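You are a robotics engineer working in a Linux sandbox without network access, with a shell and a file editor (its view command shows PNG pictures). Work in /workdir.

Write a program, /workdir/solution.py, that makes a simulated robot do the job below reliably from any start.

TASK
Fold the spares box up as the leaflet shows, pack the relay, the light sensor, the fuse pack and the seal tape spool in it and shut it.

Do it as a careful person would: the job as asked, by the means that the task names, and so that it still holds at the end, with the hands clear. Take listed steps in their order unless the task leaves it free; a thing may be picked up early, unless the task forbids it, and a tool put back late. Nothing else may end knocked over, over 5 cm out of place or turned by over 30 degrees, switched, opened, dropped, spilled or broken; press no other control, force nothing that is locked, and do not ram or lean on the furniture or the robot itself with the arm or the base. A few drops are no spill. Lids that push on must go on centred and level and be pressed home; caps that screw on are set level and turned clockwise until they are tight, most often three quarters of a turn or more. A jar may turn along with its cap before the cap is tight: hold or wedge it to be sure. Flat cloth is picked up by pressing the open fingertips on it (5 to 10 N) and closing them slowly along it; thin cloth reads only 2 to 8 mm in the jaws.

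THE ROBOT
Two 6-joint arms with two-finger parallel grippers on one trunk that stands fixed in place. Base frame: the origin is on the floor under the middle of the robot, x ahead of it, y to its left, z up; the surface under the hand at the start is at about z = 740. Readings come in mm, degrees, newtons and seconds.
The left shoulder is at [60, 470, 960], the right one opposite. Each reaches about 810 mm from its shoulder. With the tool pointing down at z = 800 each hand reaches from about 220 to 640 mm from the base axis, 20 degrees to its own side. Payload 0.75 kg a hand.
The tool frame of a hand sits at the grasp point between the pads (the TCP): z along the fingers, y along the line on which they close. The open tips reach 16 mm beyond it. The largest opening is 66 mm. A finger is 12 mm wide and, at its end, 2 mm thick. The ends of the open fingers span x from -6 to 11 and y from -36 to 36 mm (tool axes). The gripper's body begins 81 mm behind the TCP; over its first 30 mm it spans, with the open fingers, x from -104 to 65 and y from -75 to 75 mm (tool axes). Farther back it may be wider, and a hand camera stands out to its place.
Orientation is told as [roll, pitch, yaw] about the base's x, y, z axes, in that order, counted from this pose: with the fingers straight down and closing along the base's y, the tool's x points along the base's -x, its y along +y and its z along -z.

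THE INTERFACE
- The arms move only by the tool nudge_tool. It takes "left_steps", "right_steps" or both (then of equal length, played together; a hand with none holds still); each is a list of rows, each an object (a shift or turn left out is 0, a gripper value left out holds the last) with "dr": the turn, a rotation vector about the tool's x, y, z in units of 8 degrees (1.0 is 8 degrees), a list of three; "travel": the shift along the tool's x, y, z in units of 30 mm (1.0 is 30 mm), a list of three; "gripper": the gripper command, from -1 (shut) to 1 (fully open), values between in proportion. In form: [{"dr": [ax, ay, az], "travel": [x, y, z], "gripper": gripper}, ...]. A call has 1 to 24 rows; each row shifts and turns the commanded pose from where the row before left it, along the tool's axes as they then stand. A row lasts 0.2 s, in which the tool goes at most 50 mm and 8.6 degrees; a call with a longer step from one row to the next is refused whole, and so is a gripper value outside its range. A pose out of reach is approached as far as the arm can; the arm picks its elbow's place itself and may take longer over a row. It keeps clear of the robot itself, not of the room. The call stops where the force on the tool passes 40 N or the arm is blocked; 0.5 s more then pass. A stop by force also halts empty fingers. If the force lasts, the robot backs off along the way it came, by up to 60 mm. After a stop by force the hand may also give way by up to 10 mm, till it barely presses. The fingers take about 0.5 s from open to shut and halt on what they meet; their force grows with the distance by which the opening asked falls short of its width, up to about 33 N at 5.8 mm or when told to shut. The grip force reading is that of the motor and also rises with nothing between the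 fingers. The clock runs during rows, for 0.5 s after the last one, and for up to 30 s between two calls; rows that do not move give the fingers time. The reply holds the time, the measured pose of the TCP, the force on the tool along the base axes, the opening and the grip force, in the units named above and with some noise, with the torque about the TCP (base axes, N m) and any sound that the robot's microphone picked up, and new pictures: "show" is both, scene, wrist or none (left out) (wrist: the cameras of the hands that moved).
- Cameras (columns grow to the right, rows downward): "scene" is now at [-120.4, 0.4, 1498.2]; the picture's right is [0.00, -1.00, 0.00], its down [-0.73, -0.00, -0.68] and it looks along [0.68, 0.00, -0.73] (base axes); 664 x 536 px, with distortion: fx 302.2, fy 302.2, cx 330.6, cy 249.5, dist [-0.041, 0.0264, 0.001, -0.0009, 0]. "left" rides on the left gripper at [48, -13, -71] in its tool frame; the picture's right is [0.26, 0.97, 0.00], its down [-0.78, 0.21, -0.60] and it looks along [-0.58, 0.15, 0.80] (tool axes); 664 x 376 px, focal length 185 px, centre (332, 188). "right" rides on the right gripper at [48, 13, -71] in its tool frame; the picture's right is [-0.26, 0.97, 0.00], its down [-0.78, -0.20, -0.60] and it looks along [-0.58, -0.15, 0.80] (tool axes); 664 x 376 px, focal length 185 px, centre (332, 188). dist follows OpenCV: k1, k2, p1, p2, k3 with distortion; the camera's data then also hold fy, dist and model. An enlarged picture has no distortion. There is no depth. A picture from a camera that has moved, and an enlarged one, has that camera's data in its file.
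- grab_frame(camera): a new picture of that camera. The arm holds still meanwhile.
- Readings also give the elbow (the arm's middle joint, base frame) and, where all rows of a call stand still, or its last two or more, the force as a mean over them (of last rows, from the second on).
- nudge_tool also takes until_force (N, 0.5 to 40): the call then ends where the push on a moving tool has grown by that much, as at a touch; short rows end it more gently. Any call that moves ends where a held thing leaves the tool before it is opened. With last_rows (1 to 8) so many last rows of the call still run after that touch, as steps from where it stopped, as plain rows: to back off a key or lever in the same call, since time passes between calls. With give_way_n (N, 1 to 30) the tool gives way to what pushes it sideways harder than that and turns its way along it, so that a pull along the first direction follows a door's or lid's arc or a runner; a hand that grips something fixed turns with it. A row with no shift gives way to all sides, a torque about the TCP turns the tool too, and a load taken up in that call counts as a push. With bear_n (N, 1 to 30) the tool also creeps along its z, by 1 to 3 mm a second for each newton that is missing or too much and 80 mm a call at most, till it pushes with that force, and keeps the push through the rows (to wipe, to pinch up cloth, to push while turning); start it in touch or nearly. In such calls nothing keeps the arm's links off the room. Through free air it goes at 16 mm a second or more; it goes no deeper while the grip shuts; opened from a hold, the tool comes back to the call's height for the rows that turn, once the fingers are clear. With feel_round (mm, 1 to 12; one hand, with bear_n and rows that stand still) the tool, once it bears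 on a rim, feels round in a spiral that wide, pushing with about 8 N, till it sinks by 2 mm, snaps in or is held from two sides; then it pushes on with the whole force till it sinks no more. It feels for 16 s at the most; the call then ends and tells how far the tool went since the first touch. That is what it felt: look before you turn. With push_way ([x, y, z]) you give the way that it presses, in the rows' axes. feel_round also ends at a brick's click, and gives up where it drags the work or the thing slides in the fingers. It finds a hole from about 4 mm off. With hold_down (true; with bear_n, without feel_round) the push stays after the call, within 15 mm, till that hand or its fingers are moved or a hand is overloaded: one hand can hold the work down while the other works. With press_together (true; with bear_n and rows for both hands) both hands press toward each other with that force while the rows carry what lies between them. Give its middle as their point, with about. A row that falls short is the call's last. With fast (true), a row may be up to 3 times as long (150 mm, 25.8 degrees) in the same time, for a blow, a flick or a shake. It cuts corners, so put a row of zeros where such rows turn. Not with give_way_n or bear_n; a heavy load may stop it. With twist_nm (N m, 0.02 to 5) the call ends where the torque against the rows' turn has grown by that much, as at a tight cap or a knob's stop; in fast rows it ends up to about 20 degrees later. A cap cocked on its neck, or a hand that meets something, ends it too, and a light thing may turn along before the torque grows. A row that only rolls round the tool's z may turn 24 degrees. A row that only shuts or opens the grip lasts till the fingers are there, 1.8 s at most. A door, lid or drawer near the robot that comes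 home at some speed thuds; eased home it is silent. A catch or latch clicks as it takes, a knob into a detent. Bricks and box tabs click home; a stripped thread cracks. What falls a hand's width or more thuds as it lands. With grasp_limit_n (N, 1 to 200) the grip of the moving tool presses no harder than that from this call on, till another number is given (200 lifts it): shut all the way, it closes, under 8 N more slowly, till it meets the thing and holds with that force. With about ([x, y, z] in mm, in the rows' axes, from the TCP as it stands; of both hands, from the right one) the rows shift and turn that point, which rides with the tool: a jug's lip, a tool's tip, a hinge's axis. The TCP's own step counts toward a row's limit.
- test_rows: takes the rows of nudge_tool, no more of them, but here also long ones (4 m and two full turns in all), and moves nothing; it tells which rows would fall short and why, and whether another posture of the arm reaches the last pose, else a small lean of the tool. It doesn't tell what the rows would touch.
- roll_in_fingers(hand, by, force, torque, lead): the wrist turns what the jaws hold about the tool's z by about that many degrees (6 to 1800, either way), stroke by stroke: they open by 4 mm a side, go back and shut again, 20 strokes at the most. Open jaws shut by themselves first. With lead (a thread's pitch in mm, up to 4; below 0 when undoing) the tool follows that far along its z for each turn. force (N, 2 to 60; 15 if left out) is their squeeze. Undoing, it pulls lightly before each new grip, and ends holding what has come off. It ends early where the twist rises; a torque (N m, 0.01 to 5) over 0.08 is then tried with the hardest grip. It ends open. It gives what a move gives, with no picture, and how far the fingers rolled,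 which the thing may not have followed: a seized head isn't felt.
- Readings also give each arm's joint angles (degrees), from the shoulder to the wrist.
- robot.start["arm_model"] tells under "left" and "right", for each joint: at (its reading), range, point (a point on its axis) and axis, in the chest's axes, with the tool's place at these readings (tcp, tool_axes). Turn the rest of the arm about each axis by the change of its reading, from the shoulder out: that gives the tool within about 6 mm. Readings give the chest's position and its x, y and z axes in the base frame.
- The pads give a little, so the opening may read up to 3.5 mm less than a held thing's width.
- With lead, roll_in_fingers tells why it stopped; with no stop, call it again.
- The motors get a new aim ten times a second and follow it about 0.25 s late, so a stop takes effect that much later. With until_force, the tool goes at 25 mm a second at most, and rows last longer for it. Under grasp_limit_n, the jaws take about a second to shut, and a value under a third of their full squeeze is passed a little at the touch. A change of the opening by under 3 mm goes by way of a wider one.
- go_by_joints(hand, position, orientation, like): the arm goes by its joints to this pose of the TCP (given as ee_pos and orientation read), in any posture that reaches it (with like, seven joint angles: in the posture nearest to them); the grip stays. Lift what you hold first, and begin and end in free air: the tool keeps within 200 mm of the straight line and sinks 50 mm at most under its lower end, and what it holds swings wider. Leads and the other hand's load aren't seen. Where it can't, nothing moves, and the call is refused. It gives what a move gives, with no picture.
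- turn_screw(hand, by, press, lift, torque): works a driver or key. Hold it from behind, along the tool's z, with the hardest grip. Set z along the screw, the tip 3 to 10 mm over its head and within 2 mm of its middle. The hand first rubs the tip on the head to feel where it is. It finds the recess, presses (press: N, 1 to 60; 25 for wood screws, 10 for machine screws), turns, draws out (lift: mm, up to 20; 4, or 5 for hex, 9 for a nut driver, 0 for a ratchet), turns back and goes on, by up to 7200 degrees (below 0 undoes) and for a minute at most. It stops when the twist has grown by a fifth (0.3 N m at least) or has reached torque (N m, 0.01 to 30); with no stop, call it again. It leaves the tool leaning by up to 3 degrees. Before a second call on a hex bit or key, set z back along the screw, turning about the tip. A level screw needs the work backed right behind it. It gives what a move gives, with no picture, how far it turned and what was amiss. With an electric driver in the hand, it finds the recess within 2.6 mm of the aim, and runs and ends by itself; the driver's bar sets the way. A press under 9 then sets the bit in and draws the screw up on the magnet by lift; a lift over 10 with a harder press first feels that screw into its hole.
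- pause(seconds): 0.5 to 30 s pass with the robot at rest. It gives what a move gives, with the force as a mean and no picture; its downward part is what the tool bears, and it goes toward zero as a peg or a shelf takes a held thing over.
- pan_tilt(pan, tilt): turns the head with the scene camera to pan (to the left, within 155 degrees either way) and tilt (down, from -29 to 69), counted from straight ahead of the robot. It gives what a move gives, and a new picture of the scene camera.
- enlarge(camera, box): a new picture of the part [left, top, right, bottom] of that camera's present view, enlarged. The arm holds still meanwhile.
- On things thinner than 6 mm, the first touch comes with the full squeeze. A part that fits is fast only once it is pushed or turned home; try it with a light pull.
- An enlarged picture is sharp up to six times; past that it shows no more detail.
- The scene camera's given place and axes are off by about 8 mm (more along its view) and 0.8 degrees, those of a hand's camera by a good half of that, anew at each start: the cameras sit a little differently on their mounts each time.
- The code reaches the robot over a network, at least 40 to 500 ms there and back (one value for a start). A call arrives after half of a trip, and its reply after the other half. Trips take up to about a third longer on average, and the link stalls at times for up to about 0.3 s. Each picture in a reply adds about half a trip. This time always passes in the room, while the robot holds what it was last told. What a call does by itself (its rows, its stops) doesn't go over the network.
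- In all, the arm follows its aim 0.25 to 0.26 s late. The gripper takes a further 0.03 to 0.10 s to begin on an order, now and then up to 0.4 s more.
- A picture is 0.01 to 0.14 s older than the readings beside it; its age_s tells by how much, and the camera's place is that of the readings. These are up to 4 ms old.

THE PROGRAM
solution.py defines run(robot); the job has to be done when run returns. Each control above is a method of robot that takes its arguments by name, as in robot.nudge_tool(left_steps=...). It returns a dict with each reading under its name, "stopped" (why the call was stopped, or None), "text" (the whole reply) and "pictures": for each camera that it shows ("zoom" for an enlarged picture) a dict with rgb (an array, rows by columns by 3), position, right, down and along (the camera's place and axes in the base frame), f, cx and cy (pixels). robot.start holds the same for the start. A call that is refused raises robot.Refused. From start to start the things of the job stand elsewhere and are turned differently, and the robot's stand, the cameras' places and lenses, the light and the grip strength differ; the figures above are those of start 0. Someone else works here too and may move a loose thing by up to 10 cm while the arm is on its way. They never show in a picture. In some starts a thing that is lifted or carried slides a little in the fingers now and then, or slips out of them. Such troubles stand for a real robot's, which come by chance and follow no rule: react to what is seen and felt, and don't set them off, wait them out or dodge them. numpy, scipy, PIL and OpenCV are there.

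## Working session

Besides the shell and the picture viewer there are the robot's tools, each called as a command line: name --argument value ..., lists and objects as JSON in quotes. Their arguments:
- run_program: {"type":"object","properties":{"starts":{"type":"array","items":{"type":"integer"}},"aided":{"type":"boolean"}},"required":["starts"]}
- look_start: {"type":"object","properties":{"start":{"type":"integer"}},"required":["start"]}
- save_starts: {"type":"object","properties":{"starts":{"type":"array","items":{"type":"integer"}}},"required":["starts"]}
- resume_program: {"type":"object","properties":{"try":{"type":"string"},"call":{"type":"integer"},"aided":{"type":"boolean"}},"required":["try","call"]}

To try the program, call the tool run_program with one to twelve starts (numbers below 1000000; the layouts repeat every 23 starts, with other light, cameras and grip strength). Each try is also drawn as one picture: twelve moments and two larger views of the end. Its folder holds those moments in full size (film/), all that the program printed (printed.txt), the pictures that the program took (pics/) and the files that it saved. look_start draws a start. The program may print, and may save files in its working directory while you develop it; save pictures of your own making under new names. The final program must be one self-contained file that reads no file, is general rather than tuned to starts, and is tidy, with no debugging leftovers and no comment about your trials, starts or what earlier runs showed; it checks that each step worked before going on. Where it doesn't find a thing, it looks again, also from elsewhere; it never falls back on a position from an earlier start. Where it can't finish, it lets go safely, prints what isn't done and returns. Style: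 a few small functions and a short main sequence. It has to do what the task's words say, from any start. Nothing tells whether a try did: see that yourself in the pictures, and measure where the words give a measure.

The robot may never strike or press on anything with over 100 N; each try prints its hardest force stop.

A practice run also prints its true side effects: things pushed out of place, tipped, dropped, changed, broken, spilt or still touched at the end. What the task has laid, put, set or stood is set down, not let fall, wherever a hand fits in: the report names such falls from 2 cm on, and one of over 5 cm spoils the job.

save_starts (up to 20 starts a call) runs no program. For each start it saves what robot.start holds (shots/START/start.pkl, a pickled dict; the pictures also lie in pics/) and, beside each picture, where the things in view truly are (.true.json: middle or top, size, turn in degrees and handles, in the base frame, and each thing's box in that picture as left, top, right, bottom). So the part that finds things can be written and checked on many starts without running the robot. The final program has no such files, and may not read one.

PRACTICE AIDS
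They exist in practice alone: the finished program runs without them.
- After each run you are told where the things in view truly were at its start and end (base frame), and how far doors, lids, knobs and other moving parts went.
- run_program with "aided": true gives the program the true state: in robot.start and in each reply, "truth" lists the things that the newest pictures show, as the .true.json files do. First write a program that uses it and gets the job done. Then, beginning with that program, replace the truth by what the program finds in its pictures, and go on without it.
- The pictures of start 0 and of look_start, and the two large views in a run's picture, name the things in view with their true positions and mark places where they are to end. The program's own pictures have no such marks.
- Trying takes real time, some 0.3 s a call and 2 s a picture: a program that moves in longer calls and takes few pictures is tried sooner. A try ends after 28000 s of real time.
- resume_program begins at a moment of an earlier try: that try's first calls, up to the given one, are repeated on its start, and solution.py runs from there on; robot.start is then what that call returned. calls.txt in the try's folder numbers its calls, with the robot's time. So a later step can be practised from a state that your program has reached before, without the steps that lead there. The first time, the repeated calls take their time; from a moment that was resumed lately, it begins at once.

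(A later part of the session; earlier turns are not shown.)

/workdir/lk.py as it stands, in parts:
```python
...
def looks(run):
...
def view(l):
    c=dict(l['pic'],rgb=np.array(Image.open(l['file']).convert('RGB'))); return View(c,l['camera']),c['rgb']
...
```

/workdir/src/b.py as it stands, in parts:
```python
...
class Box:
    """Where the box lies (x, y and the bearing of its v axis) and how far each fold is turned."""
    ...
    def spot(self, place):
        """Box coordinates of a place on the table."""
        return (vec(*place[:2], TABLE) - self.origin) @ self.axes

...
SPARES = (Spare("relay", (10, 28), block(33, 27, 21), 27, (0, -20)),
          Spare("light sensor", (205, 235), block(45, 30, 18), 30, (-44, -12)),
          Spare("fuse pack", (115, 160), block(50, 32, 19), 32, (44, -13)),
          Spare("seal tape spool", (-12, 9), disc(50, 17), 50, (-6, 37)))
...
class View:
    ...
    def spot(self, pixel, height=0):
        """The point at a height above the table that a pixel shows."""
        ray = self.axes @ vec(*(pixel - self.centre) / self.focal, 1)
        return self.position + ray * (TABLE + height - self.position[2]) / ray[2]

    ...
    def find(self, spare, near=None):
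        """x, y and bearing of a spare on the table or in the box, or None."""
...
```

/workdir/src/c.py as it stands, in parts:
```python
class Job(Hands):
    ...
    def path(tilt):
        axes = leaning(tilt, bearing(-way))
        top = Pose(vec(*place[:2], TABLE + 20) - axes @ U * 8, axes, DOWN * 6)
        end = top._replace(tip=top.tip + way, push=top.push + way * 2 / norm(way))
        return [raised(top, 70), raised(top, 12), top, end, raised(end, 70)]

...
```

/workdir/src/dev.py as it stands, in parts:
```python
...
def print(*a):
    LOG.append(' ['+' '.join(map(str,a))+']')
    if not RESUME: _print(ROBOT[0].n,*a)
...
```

run_program --starts '[3,26,18,6,2021,9,13,22]' --aided true

```text
start 3: the program ran to its end; ended at 1044 s after 593 calls; force stops 0; side effects: none; picture: runs/120_start3/film.png
truly, at the start (base frame, mm): spares box middle [408.0, -30.0, 741.0], turned 7.0 degrees; relay middle [418.0, 323.0, 750.0], turned -177.0 degrees; spares box inside top [408.0, -28.0, 743.0], turned 7.0 degrees; light sensor middle [662.0, 258.0, 749.0], turned 22.0 degrees; fuse pack middle [433.0, -308.0, 749.0], turned 10.0 degrees; seal tape spool middle [562.0, -346.0, 748.0], turned 73.0 degrees; spares box left lid wing middle [284.0, 145.0, 741.0], turned to 0.0 degrees (shut 90.0, open 0.0); spares box lid middle [384.0, 155.0, 741.0], turned to 0.0 degrees (shut 90.0, open 0.0); spares box back wall middle [396.0, 65.0, 741.0], turned to -0.0 degrees (shut 90.0, open 0.0); spares box left back ear middle [286.0, 50.0, 741.0], turned to 0.0 degrees (shut 90.0, open 0.0); spares box inner wall middle [428.0, -179.0, 741.0], turned to 0.0 degrees (shut 90.0, open 0.0); spares box lid flap middle [373.0, 240.0, 741.0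], turned to 0.0 degrees (shut 90.0, open 0.0); spares box wall top middle [424.0, -152.0, 741.0], turned to -0.0 degrees (shut 90.0, open 0.0); spares box front wall middle [421.0, -125.0, 741.0], turned to -0.0 degrees (shut 90.0, open 0.0); spares box right lid wing middle [483.0, 171.0, 741.0], turned to 0.0 degrees (shut 90.0, open 0.0); spares box left side middle [298.0, -44.0, 741.0], turned to 0.0 degrees (shut 90.0, open 0.0)
truly, at the end (base frame, mm): spares box middle [425.0, -5.0, 741.0], turned 1.0 degrees; spares box inside top [425.0, -3.0, 743.0], turned 1.0 degrees; light sensor middle [384.0, -25.0, 752.0], turned -88.0 degrees; spares box wall top middle [426.0, -73.0, 789.0], turned to 94.1 degrees (shut 90.0, open 0.0); spares box left back ear middle [364.0, 62.0, 766.0], turned to 91.4 degrees (shut 90.0, open 0.0); spares box front wall middle [426.0, -77.0, 766.0], turned to 89.4 degrees (shut 90.0, open 0.0); spares box lid flap middle [426.0, -65.0, 770.0], turned to 87.2 degrees (shut 90.0, open 0.0); spares box inner wall middle [426.0, -70.0, 765.0], turned to 85.1 degrees (shut 90.0, open 0.0); spares box back wall middle [423.0, 68.0, 766.0], turned to 87.6 degrees (shut 90.0, open 0.0); spares box left lid wing middle [344.0, -2.0, 771.0], turned to 93.9 degrees (shut 90.0, open 0.0); spares box lid middle [424.0, 2.0, 789.0], turned to 92.4 degrees (shut 90.0, open 0.0); spares box left side middle [338.0, -6.0, 766.0], turned to 89.7 degrees (shut 90.0, open 0.0)
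truly, parts that move: spares box left lid wing turns from 90 (shut) to 0 (open) degrees: 0 at the start, 0 to 157.4 on the way, 93.9 at the end; spares box lid turns from 90 (shut) to 0 (open) degrees: 0 at the start, -5.6 to 92.5 on the way, 92.4 at the end; spares box back wall turns from 90 (shut) to 0 (open) degrees: -0 at the start, -0.7 to 90.7 on the way, 87.6 at the end; spares box left back ear turns from 90 (shut) to 0 (open) degrees: 0 at the start, -65.9 to 163.5 on the way, 91.4 at the end; spares box inner wall turns from 90 (shut) to 0 (open) degrees: 0 at the start, 0 to 106 on the way, 85.1 at the end; spares box lid flap turns from 90 (shut) to 0 (open) degrees: 0 at the start, -31.7 to 134.7 on the way, 87.2 at the end; spares box wall top turns from 90 (shut) to 0 (open) degrees: -0 at the start, -0 to 97.6 on the way, 94.1 at the end; spares box front wall turns from 90 (shut) to 0 (open) degrees: -0 at the start, -0.7 to 91.3 on the way, 89.4 at the end
593 The box is folded, packed and shut.
593 calls 1041 s

start 26: the program ran to its end; ended at 1017 s after 584 calls; force stops 0; side effects: none; picture: runs/120_start26/film.png
truly, at the start (base frame, mm): spares box middle [408.0, -30.0, 741.0], turned 7.0 degrees; relay middle [418.0, 323.0, 750.0], turned -177.0 degrees; spares box inside top [408.0, -28.0, 743.0], turned 7.0 degrees; light sensor middle [662.0, 258.0, 749.0], turned 22.0 degrees; fuse pack middle [433.0, -308.0, 749.0], turned 10.0 degrees; seal tape spool middle [562.0, -346.0, 748.0], turned 73.0 degrees; spares box wall top middle [424.0, -152.0, 741.0], turned to -0.0 degrees (shut 90.0, open 0.0); spares box inner wall middle [428.0, -179.0, 741.0], turned to 0.0 degrees (shut 90.0, open 0.0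); spares box front wall middle [421.0, -125.0, 741.0], turned to -0.0 degrees (shut 90.0, open 0.0); spares box left front ear middle [311.0, -141.0, 741.0], turned to -0.0 degrees (shut 90.0, open 0.0); spares box left side middle [298.0, -44.0, 741.0], turned to 0.0 degrees (shut 90.0, open 0.0); spares box right front ear middle [530.0, -112.0, 741.0], turned to -0.0 degrees (shut 90.0, open 0.0); spares box left lid wing middle [284.0, 145.0, 741.0], turned to 0.0 degrees (shut 90.0, open 0.0); spares box lid middle [384.0, 155.0, 741.0], turned to 0.0 degrees (shut 90.0, open 0.0); spares box right side middle [518.0, -16.0, 741.0], turned to 0.0 degrees (shut 90.0, open 0.0); spares box left back ear middle [286.0, 50.0, 741.0], turned to 0.0 degrees (shut 90.0, open 0.0)
truly, at the end (base frame, mm): spares box middle [423.0, -15.0, 741.0], turned 1.0 degrees; spares box inside top [423.0, -13.0, 743.0], turned 1.0 degrees; light sensor middle [384.0, -35.0, 752.0], turned -90.0 degrees; spares box wall top middle [423.0, -83.0, 789.0], turned to 93.5 degrees (shut 90.0, open 0.0); spares box front wall middle [423.0, -87.0, 766.0], turned to 89.4 degrees (shut 90.0, open 0.0); spares box lid flap middle [423.0, -75.0, 768.0], turned to 86.4 degrees (shut 90.0, open 0.0); spares box inner wall middle [423.0, -80.0, 765.0], turned to 85.7 degrees (shut 90.0, open 0.0); spares box left back ear middle [362.0, 52.0, 766.0], turned to 90.7 degrees (shut 90.0, open 0.0); spares box back wall middle [422.0, 58.0, 766.0], turned to 87.5 degrees (shut 90.0, open 0.0); spares box lid middle [422.0, -8.0, 789.0], turned to 93.3 degrees (shut 90.0, open 0.0); spares box left lid wing middle [342.0, -12.0, 770.0], turned to 93.5 degrees (shut 90.0, open 0.0); spares box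 left side middle [336.0, -16.0, 766.0], turned to 89.8 degrees (shut 90.0, open 0.0)
truly, parts that move: spares box wall top turns from 90 (shut) to 0 (open) degrees: -0 at the start, -0 to 97.7 on the way, 93.5 at the end; spares box inner wall turns from 90 (shut) to 0 (open) degrees: 0 at the start, 0 to 109.8 on the way, 85.7 at the end; spares box front wall turns from 90 (shut) to 0 (open) degrees: -0 at the start, -0 to 91.2 on the way, 89.4 at the end; spares box left front ear turns from 90 (shut) to 0 (open) degrees: -0 at the start, -61.6 to 161.5 on the way, 89.6 at the end; spares box left side turns from 90 (shut) to 0 (open) degrees: 0 at the start, 0 to 156.9 on the way, 89.8 at the end; spares box right front ear turns from 90 (shut) to 0 (open) degrees: -0 at the start, -53.3 to 166.5 on the way, 89.6 at the end; spares box left lid wing turns from 90 (shut) to 0 (open) degrees: 0 at the start, 0 to 156.7 on the way, 93.5 at the end; spares box lid turns from 90 (shut) to 0 (open) degrees: 0 at the start, -6.9 to 93.6 on the way, 93.3 at the end
584 The box is folded, packed and shut.
584 calls 1014 s

start 18: the program ran to its end; ended at 1160 s after 593 calls; force stops 0; side effects: none; picture: runs/120_start18/film.png
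truly, at the start (base frame, mm): spares box middle [378.0, -135.0, 741.0], turned 34.0 degrees; relay middle [360.0, 236.0, 750.0], turned 7.0 degrees; spares box inside top [377.0, -134.0, 743.0], turned 34.0 degrees; light sensor middle [615.0, 314.0, 749.0], turned 77.0 degrees; fuse pack middle [635.0, -327.0, 749.0], turned 28.0 degrees; seal tape spool middle [370.0, -454.0, 748.0], turned 42.0 degrees; spares box front wall middle [432.0, -214.0, 741.0], turned to -0.0 degrees (shut 90.0, open 0.0); spares box wall top middle [447.0, -237.0, 741.0], turned to -0.0 degrees (shut 90.0, open 0.0); spares box left front ear middle [341.0, -278.0, 741.0], turned to -0.0 degrees (shut 90.0, open 0.0); spares box inner wall middle [462.0, -259.0, 741.0], turned to -0.0 degrees (shut 90.0, open 0.0); spares box left side middle [286.0, -197.0, 741.0], turned to 0.0 degrees (shut 90.0, open 0.0); spares box right lid wing middle [355.0, 78.0, 741.0], turned to 0.0 degrees (shut 90.0, open 0.0); spares box right front ear middle [524.0, -154.0, 741.0], turned to -0.0 degrees (shut 90.0, open 0.0); spares box right side middle [470.0, -73.0, 741.0], turned to -0.0 degrees (shut 90.0, open 0.0); spares box back wall middle [324.0, -56.0, 741.0], turned to -0.0 degrees (shut 90.0, open 0.0); spares box lid middle [274.0, 19.0, 741.0], turned to -0.0 degrees (shut 90.0, open 0.0)
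truly, at the end (base frame, mm): spares box middle [423.0, -12.0, 741.0], turned -1.0 degrees; relay middle [429.0, -28.0, 753.0], turned 106.0 degrees; spares box inside top [423.0, -10.0, 743.0], turned -1.0 degrees; light sensor middle [381.0, -26.0, 752.0], turned 90.0 degrees; fuse pack middle [465.0, -33.0, 752.0], turned 90.0 degrees; seal tape spool middle [418.0, 26.0, 751.0], turned 73.0 degrees; spares box wall top middle [422.0, -80.0, 789.0], turned to 92.5 degrees (shut 90.0, open 0.0); spares box front wall middle [422.0, -83.0, 766.0], turned to 89.4 degrees (shut 90.0, open 0.0); spares box lid flap middle [422.0, -72.0, 768.0], turned to 86.7 degrees (shut 90.0, open 0.0); spares box inner wall middle [422.0, -76.0, 766.0], turned to 86.7 degrees (shut 90.0, open 0.0); spares box left back ear middle [365.0, 57.0, 766.0], turned to 92.0 degrees (shut 90.0, open 0.0); spares box back wall middle [425.0, 61.0, 766.0], turned to 87.7 degrees (shut 90.0, open 0.0); spares box lid middle [423.0, -5.0, 789.0], turned to 93.1 degrees (shut 90.0, open 0.0); spares box left lid wing middle [342.0, -6.0, 770.0], turned to 93.0 degrees (shut 90.0, open 0.0); spares box left side middle [337.0, -10.0, 766.0], turned to 89.8 degrees (shut 90.0, open 0.0); spares box right back ear middle [484.0, 55.0, 766.0], turned to 92.0 degrees (shut 90.0, open 0.0)
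truly, parts that move: spares box front wall turns from 90 (shut) to 0 (open) degrees: -0 at the start, -0 to 91.4 on the way, 89.4 at the end; spares box wall top turns from 90 (shut) to 0 (open) degrees: -0 at the start, -0 to 96.4 on the way, 92.5 at the end; spares box left front ear turns from 90 (shut) to 0 (open) degrees: -0 at the start, -73.8 to 165.8 on the way, 89.6 at the end; spares box inner wall turns from 90 (shut) to 0 (open) degrees: -0 at the start, -0 to 109.6 on the way, 86.7 at the end; spares box left side turns from 90 (shut) to 0 (open) degrees: 0 at the start, 0 to 160.4 on the way, 89.8 at the end; spares box right lid wing turns from 90 (shut) to 0 (open) degrees: 0 at the start, -0.3 to 156.8 on the way, 93.4 at the end; spares box right front ear turns from 90 (shut) to 0 (open) degrees: -0 at the start, -58.6 to 165.7 on the way, 89.6 at the end; spares box right side turns from 90 (shut) to 0 (open) degrees: -0 at the start, -0 to 156.3 on the way, 89.7 at the end
593 The box is folded, packed and shut.
593 calls 1157 s

start 6: the program ran to its end; ended at 1072 s after 601 calls; force stops 0; side effects: none; picture: runs/120_start6/film.png
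truly, at the start (base frame, mm): spares box middle [439.0, -125.0, 741.0], turned 156.0 degrees; relay middle [328.0, 253.0, 750.0], turned 129.0 degrees; spares box inside top [439.0, -127.0, 743.0], turned 156.0 degrees; light sensor middle [509.0, 300.0, 749.0], turned 53.0 degrees; fuse pack middle [642.0, -409.0, 749.0], turned -171.0 degrees; seal tape spool middle [527.0, -374.0, 748.0], turned -13.0 degrees; spares box back wall middle [400.0, -213.0, 741.0], turned to -0.0 degrees (shut 90.0, open 0.0); spares box left back ear middle [501.0, -258.0, 741.0], turned to 0.0 degrees (shut 90.0, open 0.0); spares box lid middle [363.0, -295.0, 741.0], turned to -0.0 degrees (shut 90.0, open 0.0); spares box left lid wing middle [453.0, -339.0, 741.0], turned to 0.0 degrees (shut 90.0, open 0.0); spares box left side middle [540.0, -171.0, 741.0], turned to 0.0 degrees (shut 90.0, open 0.0); spares box right back ear middle [300.0, -167.0, 741.0], turned to 0.0 degrees (shut 90.0, open 0.0); spares box right lid wing middle [270.0, -257.0, 741.0], turned to 0.0 degrees (shut 90.0, open 0.0); spares box right side middle [339.0, -80.0, 741.0], turned to 0.0 degrees (shut 90.0, open 0.0); spares box lid flap middle [327.0, -374.0, 741.0], turned to 0.0 degrees (shut 90.0, open 0.0); spares box front wall middle [479.0, -38.0, 741.0], turned to -0.0 degrees (shut 90.0, open 0.0)
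truly, at the end (base frame, mm): spares box middle [424.0, 8.0, 741.0], turned 180.0 degrees; spares box inside top [424.0, 7.0, 743.0], turned 180.0 degrees; light sensor middle [471.0, 31.0, 752.0], turned 90.0 degrees; fuse pack middle [384.0, 27.0, 752.0], turned -90.0 degrees; spares box wall top middle [425.0, 77.0, 789.0], turned to 93.1 degrees (shut 90.0, open 0.0); spares box right back ear middle [364.0, -59.0, 766.0], turned to 90.8 degrees (shut 90.0, open 0.0); spares box front wall middle [425.0, 80.0, 766.0], turned to 89.4 degrees (shut 90.0, open 0.0); spares box lid flap middle [425.0, 69.0, 768.0], turned to 86.4 degrees (shut 90.0, open 0.0); spares box inner wall middle [425.0, 73.0, 765.0], turned to 86.1 degrees (shut 90.0, open 0.0); spares box back wall middle [424.0, -64.0, 766.0], turned to 87.5 degrees (shut 90.0, open 0.0); spares box lid middle [424.0, 1.0, 789.0], turned to 93.2 degrees (shut 90.0, open 0.0); spares box left back ear middle [484.0, -60.0, 766.0], turned to 90.7 degrees (shut 90.0, open 0.0); spares box right lid wing middle [344.0, 5.0, 770.0], turned to 94.0 degrees (shut 90.0, open 0.0); spares box right side middle [338.0, 9.0, 766.0], turned to 89.7 degrees (shut 90.0, open 0.0)
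truly, parts that move: spares box back wall turns from 90 (shut) to 0 (open) degrees: -0 at the start, -1 to 90.6 on the way, 87.5 at the end; spares box left back ear turns from 90 (shut) to 0 (open) degrees: 0 at the start, -56.9 to 161.1 on the way, 90.7 at the end; spares box lid turns from 90 (shut) to 0 (open) degrees: -0 at the start, -6.4 to 93.6 on the way, 93.2 at the end; spares box left lid wing turns from 90 (shut) to 0 (open) degrees: 0 at the start, -0.1 to 157.8 on the way, 93.8 at the end; spares box left side turns from 90 (shut) to 0 (open) degrees: 0 at the start, 0 to 155.3 on the way, 89.6 at the end; spares box right back ear turns from 90 (shut) to 0 (open) degrees: 0 at the start, -75.8 to 168.2 on the way, 90.8 at the end; spares box right lid wing turns from 90 (shut) to 0 (open) degrees: 0 at the start, 0 to 157.9 on the way, 94 at the end; spares box right side turns from 90 (shut) to 0 (open) degrees: 0 at the start, 0 to 160 on the way, 89.7 at the end
601 The box is folded, packed and shut.
601 calls 1069 s

start 2021: the program ran to its end; ended at 1539 s after 791 calls; force stops 0; side effects: none; picture: runs/120_start2021/film.png
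truly, at the start (base frame, mm): spares box middle [363.0, -19.0, 741.0], turned -146.0 degrees; relay middle [586.0, 224.0, 750.0], turned -136.0 degrees; spares box inside top [364.0, -20.0, 743.0], turned -146.0 degrees; light sensor middle [315.0, 260.0, 749.0], turned -32.0 degrees; fuse pack middle [319.0, -283.0, 749.0], turned -98.0 degrees; seal tape spool middle [363.0, -432.0, 748.0], turned -159.0 degrees; spares box left front ear middle [401.0, 124.0, 741.0], turned to -0.0 degrees (shut 90.0, open 0.0); spares box wall top middle [295.0, 84.0, 741.0], turned to -0.0 degrees (shut 90.0, open 0.0); spares box front wall middle [310.0, 61.0, 741.0], turned to -0.0 degrees (shut 90.0, open 0.0); spares box inner wall middle [280.0, 107.0, 741.0], turned to 0.0 degrees (shut 90.0, open 0.0); spares box left side middle [456.0, 43.0, 741.0], turned to 0.0 degrees (shut 90.0, open 0.0); spares box right lid wing middle [385.0, -232.0, 741.0], turned to 0.0 degrees (shut 90.0, open 0.0); spares box lid middle [466.0, -174.0, 741.0], turned to -0.0 degrees (shut 90.0, open 0.0); spares box right back ear middle [324.0, -159.0, 741.0], turned to 0.0 degrees (shut 90.0, open 0.0); spares box back wall middle [416.0, -98.0, 741.0], turned to -0.0 degrees (shut 90.0, open 0.0); spares box lid flap middle [514.0, -245.0, 741.0], turned to 0.0 degrees (shut 90.0, open 0.0)
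truly, at the end (base frame, mm): spares box middle [410.0, -21.0, 741.0], turned -178.0 degrees; spares box inside top [410.0, -23.0, 743.0], turned -178.0 degrees; light sensor middle [453.0, 3.0, 752.0], turned -88.0 degrees; spares box back wall middle [412.0, -94.0, 766.0], turned to 87.3 degrees (shut 90.0, open 0.0); spares box wall top middle [407.0, 47.0, 790.0], turned to 87.8 degrees (shut 90.0, open 0.0); spares box lid middle [410.0, -28.0, 790.0], turned to 91.8 degrees (shut 90.0, open 0.0); spares box right lid wing middle [329.0, -28.0, 772.0], turned to 92.7 degrees (shut 90.0, open 0.0); spares box front wall middle [407.0, 51.0, 766.0], turned to 89.4 degrees (shut 90.0, open 0.0); spares box lid flap middle [407.0, 39.0, 772.0], turned to 87.7 degrees (shut 90.0, open 0.0); spares box inner wall middle [407.0, 44.0, 766.0], turned to 91.3 degrees (shut 90.0, open 0.0); spares box right side middle [323.0, -24.0, 766.0], turned to 89.7 degrees (shut 90.0, open 0.0); spares box left lid wing middle [491.0, -22.0, 772.0], turned to 93.0 degrees (shut 90.0, open 0.0)
truly, parts that move: spares box left front ear turns from 90 (shut) to 0 (open) degrees: -0 at the start, -73.2 to 164.8 on the way, 89.6 at the end; spares box wall top turns from 90 (shut) to 0 (open) degrees: -0 at the start, -0 to 98.8 on the way, 87.8 at the end; spares box front wall turns from 90 (shut) to 0 (open) degrees: -0 at the start, -0 to 91.2 on the way, 89.4 at the end; spares box inner wall turns from 90 (shut) to 0 (open) degrees: 0 at the start, 0 to 106.5 on the way, 91.3 at the end; spares box left side turns from 90 (shut) to 0 (open) degrees: 0 at the start, 0 to 159.8 on the way, 90.9 at the end; spares box right lid wing turns from 90 (shut) to 0 (open) degrees: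 0 at the start, 0 to 158.3 on the way, 92.7 at the end; spares box lid turns from 90 (shut) to 0 (open) degrees: -0 at the start, -5.5 to 95.4 on the way, 91.8 at the end; spares box right back ear turns from 90 (shut) to 0 (open) degrees: 0 at the start, -41.8 to 163.8 on the way, 89.8 at the end
267 locking the front wall: stopped in row 1 (left hand): the held thing left the tool; the commanded pose is now the measured one
274 locking the front wall: not yet
306 locking the front wall: not yet
639 shutting the lid: inject0
648 shutting the lid: not yet
679 shutting the lid: not yet
711 shutting the lid: not yet
751 shutting the lid: not yet
791 shutting the lid: not yet
791 Not done: shutting the lid, and the steps after it.
791 calls 1536 s

start 9: the program ran to its end; ended at 1193 s after 604 calls; force stops 0; side effects: none; picture: runs/120_start9/film.png
truly, at the start (base frame, mm): spares box middle [469.0, 86.0, 741.0], turned 149.0 degrees; relay middle [366.0, 324.0, 750.0], turned 112.0 degrees; spares box inside top [468.0, 84.0, 743.0], turned 149.0 degrees; light sensor middle [654.0, 343.0, 749.0], turned 145.0 degrees; fuse pack middle [595.0, -365.0, 749.0], turned -83.0 degrees; seal tape spool middle [375.0, -349.0, 748.0], turned 9.0 degrees; spares box lid flap middle [329.0, -148.0, 741.0], turned to 0.0 degrees (shut 90.0, open 0.0); spares box left lid wing middle [458.0, -128.0, 741.0], turned to 0.0 degrees (shut 90.0, open 0.0); spares box lid middle [374.0, -74.0, 741.0], turned to 0.0 degrees (shut 90.0, open 0.0); spares box back wall middle [420.0, 4.0, 741.0], turned to -0.0 degrees (shut 90.0, open 0.0); spares box left back ear middle [515.0, -53.0, 741.0], turned to 0.0 degrees (shut 90.0, open 0.0); spares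 box right lid wing middle [286.0, -25.0, 741.0], turned to 0.0 degrees (shut 90.0, open 0.0); spares box right side middle [374.0, 143.0, 741.0], turned to 0.0 degrees (shut 90.0, open 0.0); spares box right front ear middle [425.0, 226.0, 741.0], turned to -0.0 degrees (shut 90.0, open 0.0); spares box right back ear middle [326.0, 61.0, 741.0], turned to 0.0 degrees (shut 90.0, open 0.0); spares box front wall middle [519.0, 168.0, 741.0], turned to -0.0 degrees (shut 90.0, open 0.0)
truly, at the end (base frame, mm): spares box middle [422.0, 11.0, 741.0], turned 178.0 degrees; spares box inside top [422.0, 9.0, 743.0], turned 178.0 degrees; light sensor middle [465.0, 36.0, 752.0], turned 90.0 degrees; spares box wall top middle [424.0, 79.0, 789.0], turned to 93.3 degrees (shut 90.0, open 0.0); spares box front wall middle [424.0, 83.0, 766.0], turned to 89.4 degrees (shut 90.0, open 0.0); spares box lid flap middle [424.0, 71.0, 768.0], turned to 86.4 degrees (shut 90.0, open 0.0); spares box inner wall middle [424.0, 76.0, 765.0], turned to 85.8 degrees (shut 90.0, open 0.0); spares box right back ear middle [360.0, -55.0, 766.0], turned to 90.7 degrees (shut 90.0, open 0.0); spares box back wall middle [419.0, -62.0, 766.0], turned to 87.5 degrees (shut 90.0, open 0.0); spares box lid middle [421.0, 4.0, 789.0], turned to 93.3 degrees (shut 90.0, open 0.0); spares box right lid wing middle [341.0, 9.0, 770.0], turned to 93.6 degrees (shut 90.0, open 0.0); spares box right side middle [335.0, 14.0, 766.0], turned to 89.7 degrees (shut 90.0, open 0.0)
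truly, parts that move: spares box lid flap turns from 90 (shut) to 0 (open) degrees: 0 at the start, -27.5 to 134.9 on the way, 86.4 at the end; spares box left lid wing turns from 90 (shut) to 0 (open) degrees: 0 at the start, -0.1 to 157.1 on the way, 93.7 at the end; spares box lid turns from 90 (shut) to 0 (open) degrees: 0 at the start, -6.5 to 93.7 on the way, 93.3 at the end; spares box back wall turns from 90 (shut) to 0 (open) degrees: -0 at the start, -0.8 to 90.5 on the way, 87.5 at the end; spares box left back ear turns from 90 (shut) to 0 (open) degrees: 0 at the start, -57.4 to 164.8 on the way, 90.1 at the end; spares box right lid wing turns from 90 (shut) to 0 (open) degrees: 0 at the start, 0 to 158.1 on the way, 93.6 at the end; spares box right side turns from 90 (shut) to 0 (open) degrees: 0 at the start, 0 to 160.4 on the way, 89.7 at the end; spares box right front ear turns from 90 (shut) to 0 (open) degrees: -0 at the start, -74.8 to 166.3 on the way, 89.6 at the end
302 packing the light sensor: the jaws have missed it
307 packing the light sensor: not yet
604 The box is folded, packed and shut.
604 calls 1190 s

start 13: the program ran to its end; ended at 1094 s after 616 calls; force stops 0; side effects: none; picture: runs/120_start13/film.png
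truly, at the start (base frame, mm): spares box middle [413.0, 71.0, 741.0], turned 158.0 degrees; relay middle [401.0, 355.0, 750.0], turned 63.0 degrees; spares box inside top [412.0, 70.0, 743.0], turned 158.0 degrees; light sensor middle [482.0, 299.0, 749.0], turned -78.0 degrees; fuse pack middle [361.0, -273.0, 749.0], turned 26.0 degrees; seal tape spool middle [518.0, -309.0, 748.0], turned -46.0 degrees; spares box right front ear middle [347.0, 203.0, 741.0], turned to -0.0 degrees (shut 90.0, open 0.0); spares box inner wall middle [469.0, 210.0, 741.0], turned to 0.0 degrees (shut 90.0, open 0.0); spares box wall top middle [459.0, 186.0, 741.0], turned to -0.0 degrees (shut 90.0, open 0.0); spares box front wall middle [449.0, 160.0, 741.0], turned to -0.0 degrees (shut 90.0, open 0.0); spares box lid flap middle [311.0, -181.0, 741.0], turned to 0.0 degrees (shut 90.0, open 0.0); spares box lid middle [343.0, -101.0, 741.0], turned to 0.0 degrees (shut 90.0, open 0.0); spares box right lid wing middle [249.0, -67.0, 741.0], turned to 0.0 degrees (shut 90.0, open 0.0); spares box left lid wing middle [435.0, -142.0, 741.0], turned to 0.0 degrees (shut 90.0, open 0.0); spares box right side middle [310.0, 113.0, 741.0], turned to 0.0 degrees (shut 90.0, open 0.0); spares box back wall middle [377.0, -17.0, 741.0], turned to -0.0 degrees (shut 90.0, open 0.0)
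truly, at the end (base frame, mm): spares box middle [437.0, -1.0, 741.0], turned 177.0 degrees; spares box inside top [437.0, -3.0, 743.0], turned 177.0 degrees; light sensor middle [481.0, 8.0, 752.0], turned -93.0 degrees; fuse pack middle [397.0, 19.0, 752.0], turned 87.0 degrees; seal tape spool middle [441.0, -36.0, 751.0], turned 42.0 degrees; spares box wall top middle [440.0, 68.0, 790.0], turned to 89.0 degrees (shut 90.0, open 0.0); spares box right back ear middle [374.0, -66.0, 766.0], turned to 90.4 degrees (shut 90.0, open 0.0); spares box back wall middle [434.0, -74.0, 766.0], turned to 87.4 degrees (shut 90.0, open 0.0); spares box front wall middle [441.0, 71.0, 766.0], turned to 89.4 degrees (shut 90.0, open 0.0); spares box lid flap middle [440.0, 59.0, 771.0], turned to 87.3 degrees (shut 90.0, open 0.0); spares box inner wall middle [440.0, 64.0, 766.0], turned to 90.2 degrees (shut 90.0, open 0.0); spares box lid middle [437.0, -8.0, 790.0], turned to 92.3 degrees (shut 90.0, open 0.0); spares box left back ear middle [493.0, -72.0, 766.0], turned to 90.3 degrees (shut 90.0, open 0.0); spares box right lid wing middle [356.0, -1.0, 772.0], turned to 92.7 degrees (shut 90.0, open 0.0); spares box right side middle [351.0, 3.0, 766.0], turned to 89.7 degrees (shut 90.0, open 0.0)
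truly, parts that move: spares box right front ear turns from 90 (shut) to 0 (open) degrees: -0 at the start, -74.3 to 166.2 on the way, 89.6 at the end; spares box inner wall turns from 90 (shut) to 0 (open) degrees: 0 at the start, 0 to 109.9 on the way, 90.2 at the end; spares box wall top turns from 90 (shut) to 0 (open) degrees: -0 at the start, -0 to 96.3 on the way, 89 at the end; spares box front wall turns from 90 (shut) to 0 (open) degrees: -0 at the start, -0 to 91.4 on the way, 89.4 at the end; spares box lid flap turns from 90 (shut) to 0 (open) degrees: 0 at the start, -36.7 to 135.4 on the way, 87.3 at the end; spares box lid turns from 90 (shut) to 0 (open) degrees: 0 at the start, -8.3 to 92.6 on the way, 92.3 at the end; spares box right lid wing turns from 90 (shut) to 0 (open) degrees: 0 at the start, 0 to 157.7 on the way, 92.7 at the end; spares box left lid wing turns from 90 (shut) to 0 (open) degrees: 0 at the start, -0.9 to 152.6 on the way, 91 at the end
567 shutting the lid: inject0
576 shutting the lid: not yet
616 The box is folded, packed and shut.
616 calls 1092 s

start 22: the program ran to its end; ended at 1093 s after 642 calls; force stops 0; side effects: relay was let fall 4 cm into its place; picture: runs/120_start22/film.png
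truly, at the start (base frame, mm): spares box middle [461.0, -82.0, 741.0], turned 148.0 degrees; relay middle [606.0, 236.0, 750.0], turned 106.0 degrees; spares box inside top [460.0, -83.0, 743.0], turned 148.0 degrees; light sensor middle [671.0, 304.0, 749.0], turned 165.0 degrees; fuse pack middle [657.0, -235.0, 749.0], turned -101.0 degrees; seal tape spool middle [465.0, -413.0, 748.0], turned -128.0 degrees; spares box left lid wing middle [445.0, -295.0, 741.0], turned to 0.0 degrees (shut 90.0, open 0.0); spares box lid middle [362.0, -240.0, 741.0], turned to -0.0 degrees (shut 90.0, open 0.0); spares box left back ear middle [504.0, -221.0, 741.0], turned to 0.0 degrees (shut 90.0, open 0.0); spares box lid flap middle [316.0, -312.0, 741.0], turned to 0.0 degrees (shut 90.0, open 0.0); spares box back wall middle [410.0, -163.0, 741.0], turned to -0.0 degrees (shut 90.0, open 0.0); spares box right front ear middle [419.0, 59.0, 741.0], turned to -0.0 degrees (shut 90.0, open 0.0); spares box left side middle [555.0, -141.0, 741.0], turned to 0.0 degrees (shut 90.0, open 0.0); spares box right lid wing middle [275.0, -189.0, 741.0], turned to 0.0 degrees (shut 90.0, open 0.0); spares box right side middle [367.0, -23.0, 741.0], turned to 0.0 degrees (shut 90.0, open 0.0); spares box right back ear middle [317.0, -104.0, 741.0], turned to 0.0 degrees (shut 90.0, open 0.0)
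truly, at the end (base frame, mm): spares box middle [430.0, 12.0, 741.0], turned -179.0 degrees; relay middle [431.0, 48.0, 753.0], turned 95.0 degrees; spares box inside top [430.0, 10.0, 743.0], turned -179.0 degrees; light sensor middle [486.0, 37.0, 752.0], turned 97.0 degrees; fuse pack middle [391.0, 25.0, 752.0], turned -89.0 degrees; seal tape spool middle [439.0, -17.0, 751.0], turned -98.0 degrees; spares box wall top middle [429.0, 80.0, 789.0], turned to 90.6 degrees (shut 90.0, open 0.0); spares box front wall middle [429.0, 84.0, 766.0], turned to 89.4 degrees (shut 90.0, open 0.0); spares box lid flap middle [429.0, 72.0, 770.0], turned to 87.2 degrees (shut 90.0, open 0.0); spares box inner wall middle [429.0, 77.0, 766.0], turned to 88.5 degrees (shut 90.0, open 0.0); spares box right back ear middle [372.0, -57.0, 766.0], turned to 90.7 degrees (shut 90.0, open 0.0); spares box back wall middle [432.0, -61.0, 766.0], turned to 87.5 degrees (shut 90.0, open 0.0); spares box lid middle [431.0, 5.0, 790.0], turned to 92.4 degrees (shut 90.0, open 0.0); spares box right lid wing middle [350.0, 6.0, 772.0], turned to 94.0 degrees (shut 90.0, open 0.0); spares box right side middle [344.0, 10.0, 766.0], turned to 89.7 degrees (shut 90.0, open 0.0); spares box left back ear middle [491.0, -55.0, 766.0], turned to 90.6 degrees (shut 90.0, open 0.0)
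truly, parts that move: spares box left lid wing turns from 90 (shut) to 0 (open) degrees: 0 at the start, -0.7 to 155.5 on the way, 92.8 at the end; spares box lid turns from 90 (shut) to 0 (open) degrees: -0 at the start, -8.3 to 92.5 on the way, 92.4 at the end; spares box left back ear turns from 90 (shut) to 0 (open) degrees: 0 at the start, -53.8 to 162.8 on the way, 90.6 at the end; spares box lid flap turns from 90 (shut) to 0 (open) degrees: 0 at the start, -31 to 135.5 on the way, 87.2 at the end; spares box back wall turns from 90 (shut) to 0 (open) degrees: -0 at the start, -1.1 to 90.5 on the way, 87.5 at the end; spares box right front ear turns from 90 (shut) to 0 (open) degrees: -0 at the start, -70.9 to 164 on the way, 89.6 at the end; spares box left side turns from 90 (shut) to 0 (open) degrees: 0 at the start, 0 to 154.3 on the way, 89.7 at the end; spares box right lid wing turns from 90 (shut) to 0 (open) degrees: 0 at the start, 0 to 157.8 on the way, 94 at the end
577 packing the relay: stopped in row 1 (left hand): the held thing left the tool; the commanded pose is now the measured one
583 packing the relay: not yet
642 The box is folded, packed and shut.
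642 calls 1090 s
```

```bash
cd /workdir; for r in 3 26 18 6 2021 9 13 22; do echo "== $r"; grep -E 'folding (near|far) wing|folding flap|folding back|sliding box.*top' runs/120_start$r/log.txt | grep -oE ' P-?[0-9,-]+|top[0-9.]+|(nw|fw|fl):[0-9]+ [^#|]* =[0-9]+' | sed -E 's/ (li|wt|bw|iw|ns|fs|fl):-?[0-9]+//g; s/ lid[-0-9,]+//; s/ERR\[[^]]*\]//' | tr '\n' ' '; echo; grep -oE '( d[0-9]+j-?[0-9]+)+' runs/120_start$r/log.txt | tr '\n' ';'; echo; grep -oE '\|ready.*\|down[^|]*' runs/120_start$r/log.txt | head -1 | cut -c1-190; done
```

```text
== 3
 P13,237,-11 top2.4  P109,216,6 top1.7 nw:134 nw:77 =79  P87,221,35 top3.3 nw:157 nw:94 =96  P-111,216,-1 top2.2 fw:133 fw:77 =79  P-89,220,33 top3.1 fw:157 fw:94 =95  P-32,268,2 top2.0 fl:135 =72 
 d2j-9; d6j-13; d3j-13; d7j-3; d8j-3 d7j-13 d2j-11 d5j-7;
|ready B-1,-1,-1 e0,1,-3 F2,2,2 li:69 |F e0,0,-1 F2,-2,2 |in B-2,3,0 e-3,-4,-2 F2,-2,1 fl:105 li:75 |down B-2,8,0 e0,2,-8 F2,3,2 fl:91 li:86 
== 26
 P14,237,-11 top1.7  P109,217,4 top1.7 nw:134 nw:77 =80  P86,223,31 top3.5 nw:157 nw:94 =96  P-112,216,-2 top1.9 fw:134 tilt1  fw:77 =79  P-88,222,33 top3.0 fw:159 fw:94 =95  P-28,271,-1 top1.9 fl:135 =77 
 d4j-14; d6j-14; d3j-13; d4j-6; d3j-9 d7j-12 d4j-6 d5j-12;
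|ready B0,-3,0 e0,1,-4 F3,4,2 li:68 |F e0,0,-1 F2,0,1 |in B0,0,1 e-3,-4,-2 F2,-3,2 fl:110 li:73 |down B0,2,1 e0,1,-5 F3,4,5 fl:112 li:84 
== 18
 P16,235,-9 top2.1  P114,215,5 top1.9 nw:134 nw:77 =78  P94,223,33 top2.8 nw:159 nw:93 =94  P-108,213,-1 top1.7 fw:134 fw:77 =79  P-85,221,34 top3.2 fw:157 fw:94 =94  P-22,269,2 top1.5 fl:135 =77 
 d12j-23; d4j-13; d2j-8; d5j-6; d9j-10 d6j-8 d7j-2 d0j-10;
|ready B1,0,-1 e2,0,-4 F3,2,1 li:69 |F e1,-1,-1 F2,-1,2 |in B0,3,0 e-3,-3,-3 F2,-3,2 fl:109 li:74 |down B0,4,0 e1,0,-3 F2,4,5 fl:111 li:82 
== 6
 P16,235,-9 top1.7  P110,214,7 top2.0 nw:134 nw:77 =79  P90,221,34 top3.1 nw:158 nw:94 =96  P-110,214,1 top2.4 fw:134 fw:77 =77  P-89,219,36 top3.1 fw:158 fw:94 =95  P-25,269,1 top2.0 fl:135 =77 
 d6j-5; d1j-12; d6j-9; d2j-12; d12j1 d6j-9 d8j-7 d9j-19;
|ready B1,-1,-1 e0,1,-3 F3,3,1 li:69 |F e-1,-1,-1 F2,0,2 |in B0,3,-1 e-3,-4,-2 F2,-2,2 fl:108 li:74 |down B0,7,0 e-1,3,-6 F1,3,3 fl:100 li:86 
== 2021
 P14,235,-9 top2.1 fw:90 fbe:90 =43  P112,215,6 top2.0 nw:134 nw:77 =80  P89,220,35 top3.4 nw:158 nw:94 =96  P-111,216,-1 top2.0 fw:133 fw:76 =77  P-89,221,33 top3.5 fw:157 fw:94 =94  P-26,270,2 top2.2 fl:135 =77 
 d5j-7; d1j-12; d7j-11; d2j-12; d10j-4 d7j-8 d8j-7 d8j-18;
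|ready B0,0,0 e1,0,-2 F2,3,1 li:69 |F e1,-1,-2 F1,-1,1 |in B-1,3,0 e-2,-3,-1 F2,-2,2 fl:108 li:74 [shutting the lid: inject0] fl?76/80 bw:49 fl:80 li:40 lid46,45 =76 [shutting the lid: not y
== 9
 P17,234,-9 top2.1  P110,213,7 top2.0 nw:134 nw:77 =78  P91,221,35 top3.2 nw:158 nw:94 =95  P-111,214,-1 top2.2 fw:134 fw:77 =78  P-91,219,34 top3.2 fw:157 fw:94 =95  P-30,269,3 top1.8 fl:135 =77 
 d6j-6; d1j-14; d6j-12; d2j-12; d13j1 d8j-5 d7j-5 d13j-23;
|ready B-1,-2,-1 e-2,1,-2 F2,3,1 li:68 |F e0,0,-1 F2,-1,0 |in B-2,2,-1 e-3,-3,-1 F1,-2,2 fl:112 li:71 |down B-3,3,-1 e-2,1,-3 F2,3,5 li:83 
== 13
 P15,235,-8 top2.0  P110,214,5 top1.5 nw:134 nw:77 =78  P91,221,34 top2.8 nw:158 nw:93 =95  P-110,217,2 top2.2 fw:132 fw:77 =78  P-89,219,32 top4.3 fw:153 tilt1 fw:91 =92  P-26,269,5 top1.9 fl:135 =77 
 d7j-6; d2j-12; d8j-11; d2j-10; d11j0 d3j-11 d8j-7 d3j-13;
|ready B0,-1,0 e0,1,-2 F2,3,2 li:69 |F e0,-1,-2 F1,-2,1 |in B-1,2,0 e-4,-3,-2 F2,-3,2 fl:108 li:74 [shutting the lid: inject0] bw:49 fl:80 li:40 lid48,41 =78 [shutting the lid: not yet] |ove
== 22
 P14,235,-10 top2.0  P111,215,7 top1.8 nw:135 nw:77 =79  P90,221,33 top2.8 nw:158 nw:94 =96  P-111,215,0 top1.6 fw:134 fw:77 =78  P-89,218,33 top3.5 fw:156 fw:93 =94  P-25,269,4 top1.7 fl:136 =77 
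 d7j-4; d2j-11; d8j-14; d3j-13; d16j5; d16j-3; d12j1 d17j2 d7j-10 d8j-18;
|ready B0,2,-1 e0,2,-4 F2,2,1 li:70 |F e-1,-1,-1 F1,-1,1 |in B0,4,-1 e-3,-3,-1 F2,-3,1 fl:107 li:75 |down B0,5,-1 e-1,1,-5 F2,4,5 li:85 
```

```bash
cd /workdir && sed -n '/shutting lid/,$p' runs/120_start2021/log.txt | cut -c1-1100; echo; sed -n '/shutting lid/,$p' runs/120_start13/log.txt | cut -c1-1000; echo; sed -n '/packing relay/,/shutting/p' runs/120_start22/log.txt | cut -c1-200
```

```text
619 shutting lid: |over B-1,3,0 e1,1,-1 F2,4,0 li:39 |wings B0,1,0 e1,0,-2 F2,3,0 bw:90 li:57 |ready B0,0,0 e1,0,-2 F2,3,1 li:69 |F e1,-1,-2 F1,-1,1 |in B-1,3,0 e-2,-3,-1 F2,-2,2 fl:108 li:74 [shutting the lid: inject0] fl?76/80 bw:49 fl:80 li:40 lid46,45 =76 [shutting the lid: not yet] |over B0,4,0 e3,-2,-1 F2,3,1 iw:95 li:58 |wings B0,4,0 e2,0,-2 F3,2,0 li:66 wt:85 li?42/66 moved5 |ready B0,0,0 e2,-1,-2 F2,2,2 li:72 |F e1,-1,-2 F3,-1,1 |in B-1,5,0 e-2,-2,-2 F2,-2,2 fl:102 li:76 |down B-1,9,0 e1,1,-7 F2,3,2 fl:91 li:86 |F e-1,-4,-5 F2,-2,0 |out B-1,9,0 e0,1,-7 F0,2,1 fl:90 li:89 |shut B-1,9,0 e1,1,-7 F2,4,7 fl:88 li:93 fl?47/88 bw:87 lid89,104 =47 [shutting the lid: not yet] |over B-3,9,0 e3,-2,-1 F2,1,0 fl:85 |wings B23,2,4 e3,0,-3 F2,3,1 iw:93 li:95 li?7/95 moved32 |ready B0,0,0 e3,0,-5 F1,0,1 |F e1,0,-2 F0,0,0 |in B-1,4,0 e0,-1,-2 F1,-1,2 |down B-1,4,0 e3,2,-10 F2,2,1 |F e0,0,-1 F0,-2,2 |out B-1,5,0 e4,3,-10 F3,3,0 |shut B-1,4,0 e2,2,-7 F3,4,9 fl:88 li:92 ERR[-1. -4.8 0.1] fl?47/88 lid94,99 =47 [shutting the lid: not yet]
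711 sliding box: ERR[-1.1 -4.9 -0.2] ERR[-1.8 -3.8 -0. ] moved27 ERR[-1.9 -4.2 0. ] |over B-3,8,0 e4,-1,-1 F1,2,1 fl:84 li:94 wt:87 |wings B9,5,2 e3,0,-4 F1,2,2 li?9/95 moved15 |ready B0,0,-1 e3,2,-5 F1,-1,2 |F e-1,0,-2 F1,-2,1 |in B-1,5,-1 e0,-1,-1 F2,-1,2 |down B-1,5,-1 e4,3,-9 F1,2,1 |F e0,0,-2 F1,-2,1 |out B-1,6,-1 e4,4,-9 F2,2,1 |shut B-1,5,-1 e2,3,-7 F3,3,9 fl:88 ERR[-0.6 -4.3 0.7] fl?47/88 li:92 lid93,99 =47 [shutting the lid: not yet]
751 sliding box: ERR[-0.7 -4.4 0.4] ERR[-1.1 -3.6 0. ] moved25 ERR[-1.2 -3.7 -0.2] |over B-3,9,0 e4,-3,-1 F2,2,0 fl:84 li:94 |wings B18,4,3 e3,-1,-3 F3,2,1 iw:91 ERR[ 0.1 -0.8 1. ] li?8/95 moved25 |ready B0,-1,-1 e2,1,-4 F0,1,0 |F e0,0,-2 F-1,0,1 |in B-1,4,-1 e0,-1,-2 F2,-1,1 |down B-1,5,-1 e3,2,-8 F2,2,1 |F e1,0,-1 F2,-2,1 |out B-1,5,-1 e3,2,-8 F2,1,1 |shut B-1,5,-1 e3,2,-7 F3,2,8 fl:88 ERR[-1.4 -4.6 0.3] fl?47/88 li:92 lid94,99 =47 [shutting the lid: not yet] [Not done: shutting the lid, and the steps after it.]

547 shutting lid: |over B0,5,-1 e2,0,-3 F3,3,1 iw:100 li:40 wt:81 |wings B0,0,0 e1,0,-2 F3,3,1 bw:90 li:57 |ready B0,-1,0 e0,1,-2 F2,3,2 li:69 |F e0,-1,-2 F1,-2,1 |in B-1,2,0 e-4,-3,-2 F2,-3,2 fl:108 li:74 [shutting the lid: inject0] bw:49 fl:80 li:40 lid48,41 =78 [shutting the lid: not yet] |over B2,3,0 e4,-3,-1 F2,2,0 li:57 |wings B2,3,0 e3,-2,-2 F3,3,2 li:66 ERR[-1. -4. 0.1] li?60/66 moved8 |ready B-1,-3,0 e1,-1,-3 F0,-1,2 li:74 |F e0,0,-1 F1,0,1 |in B-2,4,-1 e-3,-4,-1 F1,-3,1 fl:100 li:77 |down B-2,5,-1 e1,0,-5 F4,3,5 fl:102 li:84 |F e-2,-6,-6 F2,-4,0 |out B-2,5,-1 e1,1,-7 F2,3,3 fl:90 li:89 |shut B-2,5,-1 e1,1,-7 F3,4,10 fl:88 li:92 fl?144/87 bw:88 lid88,97 =144
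607 pressing lid home: |home B0,0,0 e2,0,-1 F2,-1,27 fl:86 iw:90 wt:90 ERR[ 0. -4.7 0.1] fl?146/87 lid110,71 =146 [The box is folded, packed and shut.]

294 packing relay: take[-188.5 -210.1]g26 d7j-4
309 packing light sensor: take[-253.7 -292.2]g29 d2j-11
325 packing fuse pack: take[-240.8 235.7]g32 moved8 d8j-14
341 packing seal tape spool: take[-62.5 422.9]g48 d3j-13
357 folding back wall:
357 sliding box: lid-0,0 W0,1,0 W0,1,0 fbe:85 iw:87 nbe:91 P14,235,-10 #385 |top2.0 B1,0,0 e-2,1,3 F1,3,1 li:6 bw:43 fbe:90 li:0 wt:92 lid43,1 =43
395 folding near wing: lid42,1 W1,1,0 W1,0,1 iw:89 P111,215,7 #415 |top1.8 B0,1,0 e-1,-1,0 F2,2,1 fl:-7 nw:135 bw:34 fl:-1 li:-2 nw:77 lid35,-3 =79
425 folding near wing: lid35,-2 W0,0,0 W0,0,0 P90,221,33 #444 |top2.8 B0,1,0 e2,3,-2 F4,3,0 fl:-27 li:-6 nw:158 fl:1 li:-0 nw:94 wt:89 lid36,-2 =96
454 folding far wing: lid36,-1 W-1,0,0 W-1,1,-1 iw:92 P-111,215,0 #474 |top1.6 B1,4,-1 e0,1,0 F-2,-2,-2 fw:134 fl:-9 li:-3 fw:77 fl:-2 lid36,-3 =78
484 folding far wing: lid36,-3 W1,0,-3 W1,0,-2 P-89,218,33 #503 |top3.5 B1,5,-1 e0,6,-4 F-1,1,1 fw:156 fl:-29 li:-6 fw:93 fl:1 li:-0 wt:86 lid35,1 =94
513 folding flap:
513 sliding box: lid36,-1 W2,1,0 W2,-1,1 bw:36 iw:95 P-25,269,4 #542 |top1.7 B0,1,-1 e-2,2,-1 F0,3,2 fl:136 bw:34 fl:77 lid35,-1 =77
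552 sliding box: d16j5
563 packing relay: take[ -5.6 -30.2]g26 moved6 [packing the relay: stopped in row 1 (left hand): the held thing left the tool; the commanded pose is now the measured one] d16j-3 [packing the relay: no
601 shutting lid: ERR[0.8 2.2 0.9] |over B1,2,-1 e1,0,-3 F2,4,0 iw:97 li:39 wt:84 |wings B1,-1,-1 e0,-1,-3 F1,2,1 bw:90 li:58 |ready B0,2,-1 e0,2,-4 F2,2,1 li:70 |F e-1,-1,-1 F1,-1,1 |in B0,4,-1 e-3,-
```

```bash
cd /workdir && cat > /tmp/dr.py <<'P'
import sys; sys.path.insert(0,'/workdir')
from lk import *
for r in '9','22':
    print(r,[l.split(':')[0] for l in open(f'runs/120_start{r}/log.txt')][-14:])
    o=''
    for l in looks(f'120_start{r}/'):
        if l['after'][1]['inner wall']>80 and l['truth'] and l['after'][1]['lid']<20:
            v,rgb=view(l); b=Box(l['truth'][0]+l['off']); P=[v.find(SPARES[k]) for k in(0,3)]
            if P[1] is not None: o+=f" {l['n']}:"+'/'.join('-' if p is None else '%.0f'%b.spot(p)[1] for p in P)
    print(o)
P
python3 /tmp/dr.py
```

```text
9 ['295 packing light sensor', '323 packing fuse pack', '339 packing seal tape spool', '355 folding back wall', '355 sliding box', '393 folding near wing', '423 folding near wing', '452 folding far wing', '482 folding far wing', '482 sliding box', '520 folding flap', '550 sliding box', '564 shutting lid', '595 pressing lid home']
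 280:-/366 289:-29/365 294:-26/365 306:-27/365 317:-26/365 322:-27/365 333:-/365 338:-28/365 349:-29/34 354:-28/34 358:-/34 365:-27/35 367:-/35 372:-31/32 393:-31/32 396:-36/32 401:-31/31 423:-32/30 426:-36/30 431:-32/29 452:-32/29 455:-38/29 460:-33/28 482:-34/28 485:-/30 492:-34/27 494:-/28 499:-32/26 520:-33/25 523:-37/26 528:-34/22 550:-35/21 553:-/23 560:-34/23 566:-/23
22 ['325 packing fuse pack', '341 packing seal tape spool', '357 folding back wall', '357 sliding box', '395 folding near wing', '425 folding near wing', '454 folding far wing', '484 folding far wing', '513 folding flap', '513 sliding box', '552 sliding box', '563 packing relay', '601 shutting lid', '633 pressing lid home']
 351:-/34 356:-29/34 360:-/34 367:-28/34 369:-/34 374:-31/32 395:-31/32 398:-/32 403:-31/32 425:-31/32 428:-/32 433:-31/33 454:-32/33 457:-/33 462:-33/31 484:-33/31 487:-/31 492:-32/31 513:-34/30 516:-/30 523:-33/30 525:-/30 530:-33/29 552:-34/29 555:-/30 562:-36/28 576:-30/29 582:-30/29 592:-40/29 597:-33/27 604:-/27
```

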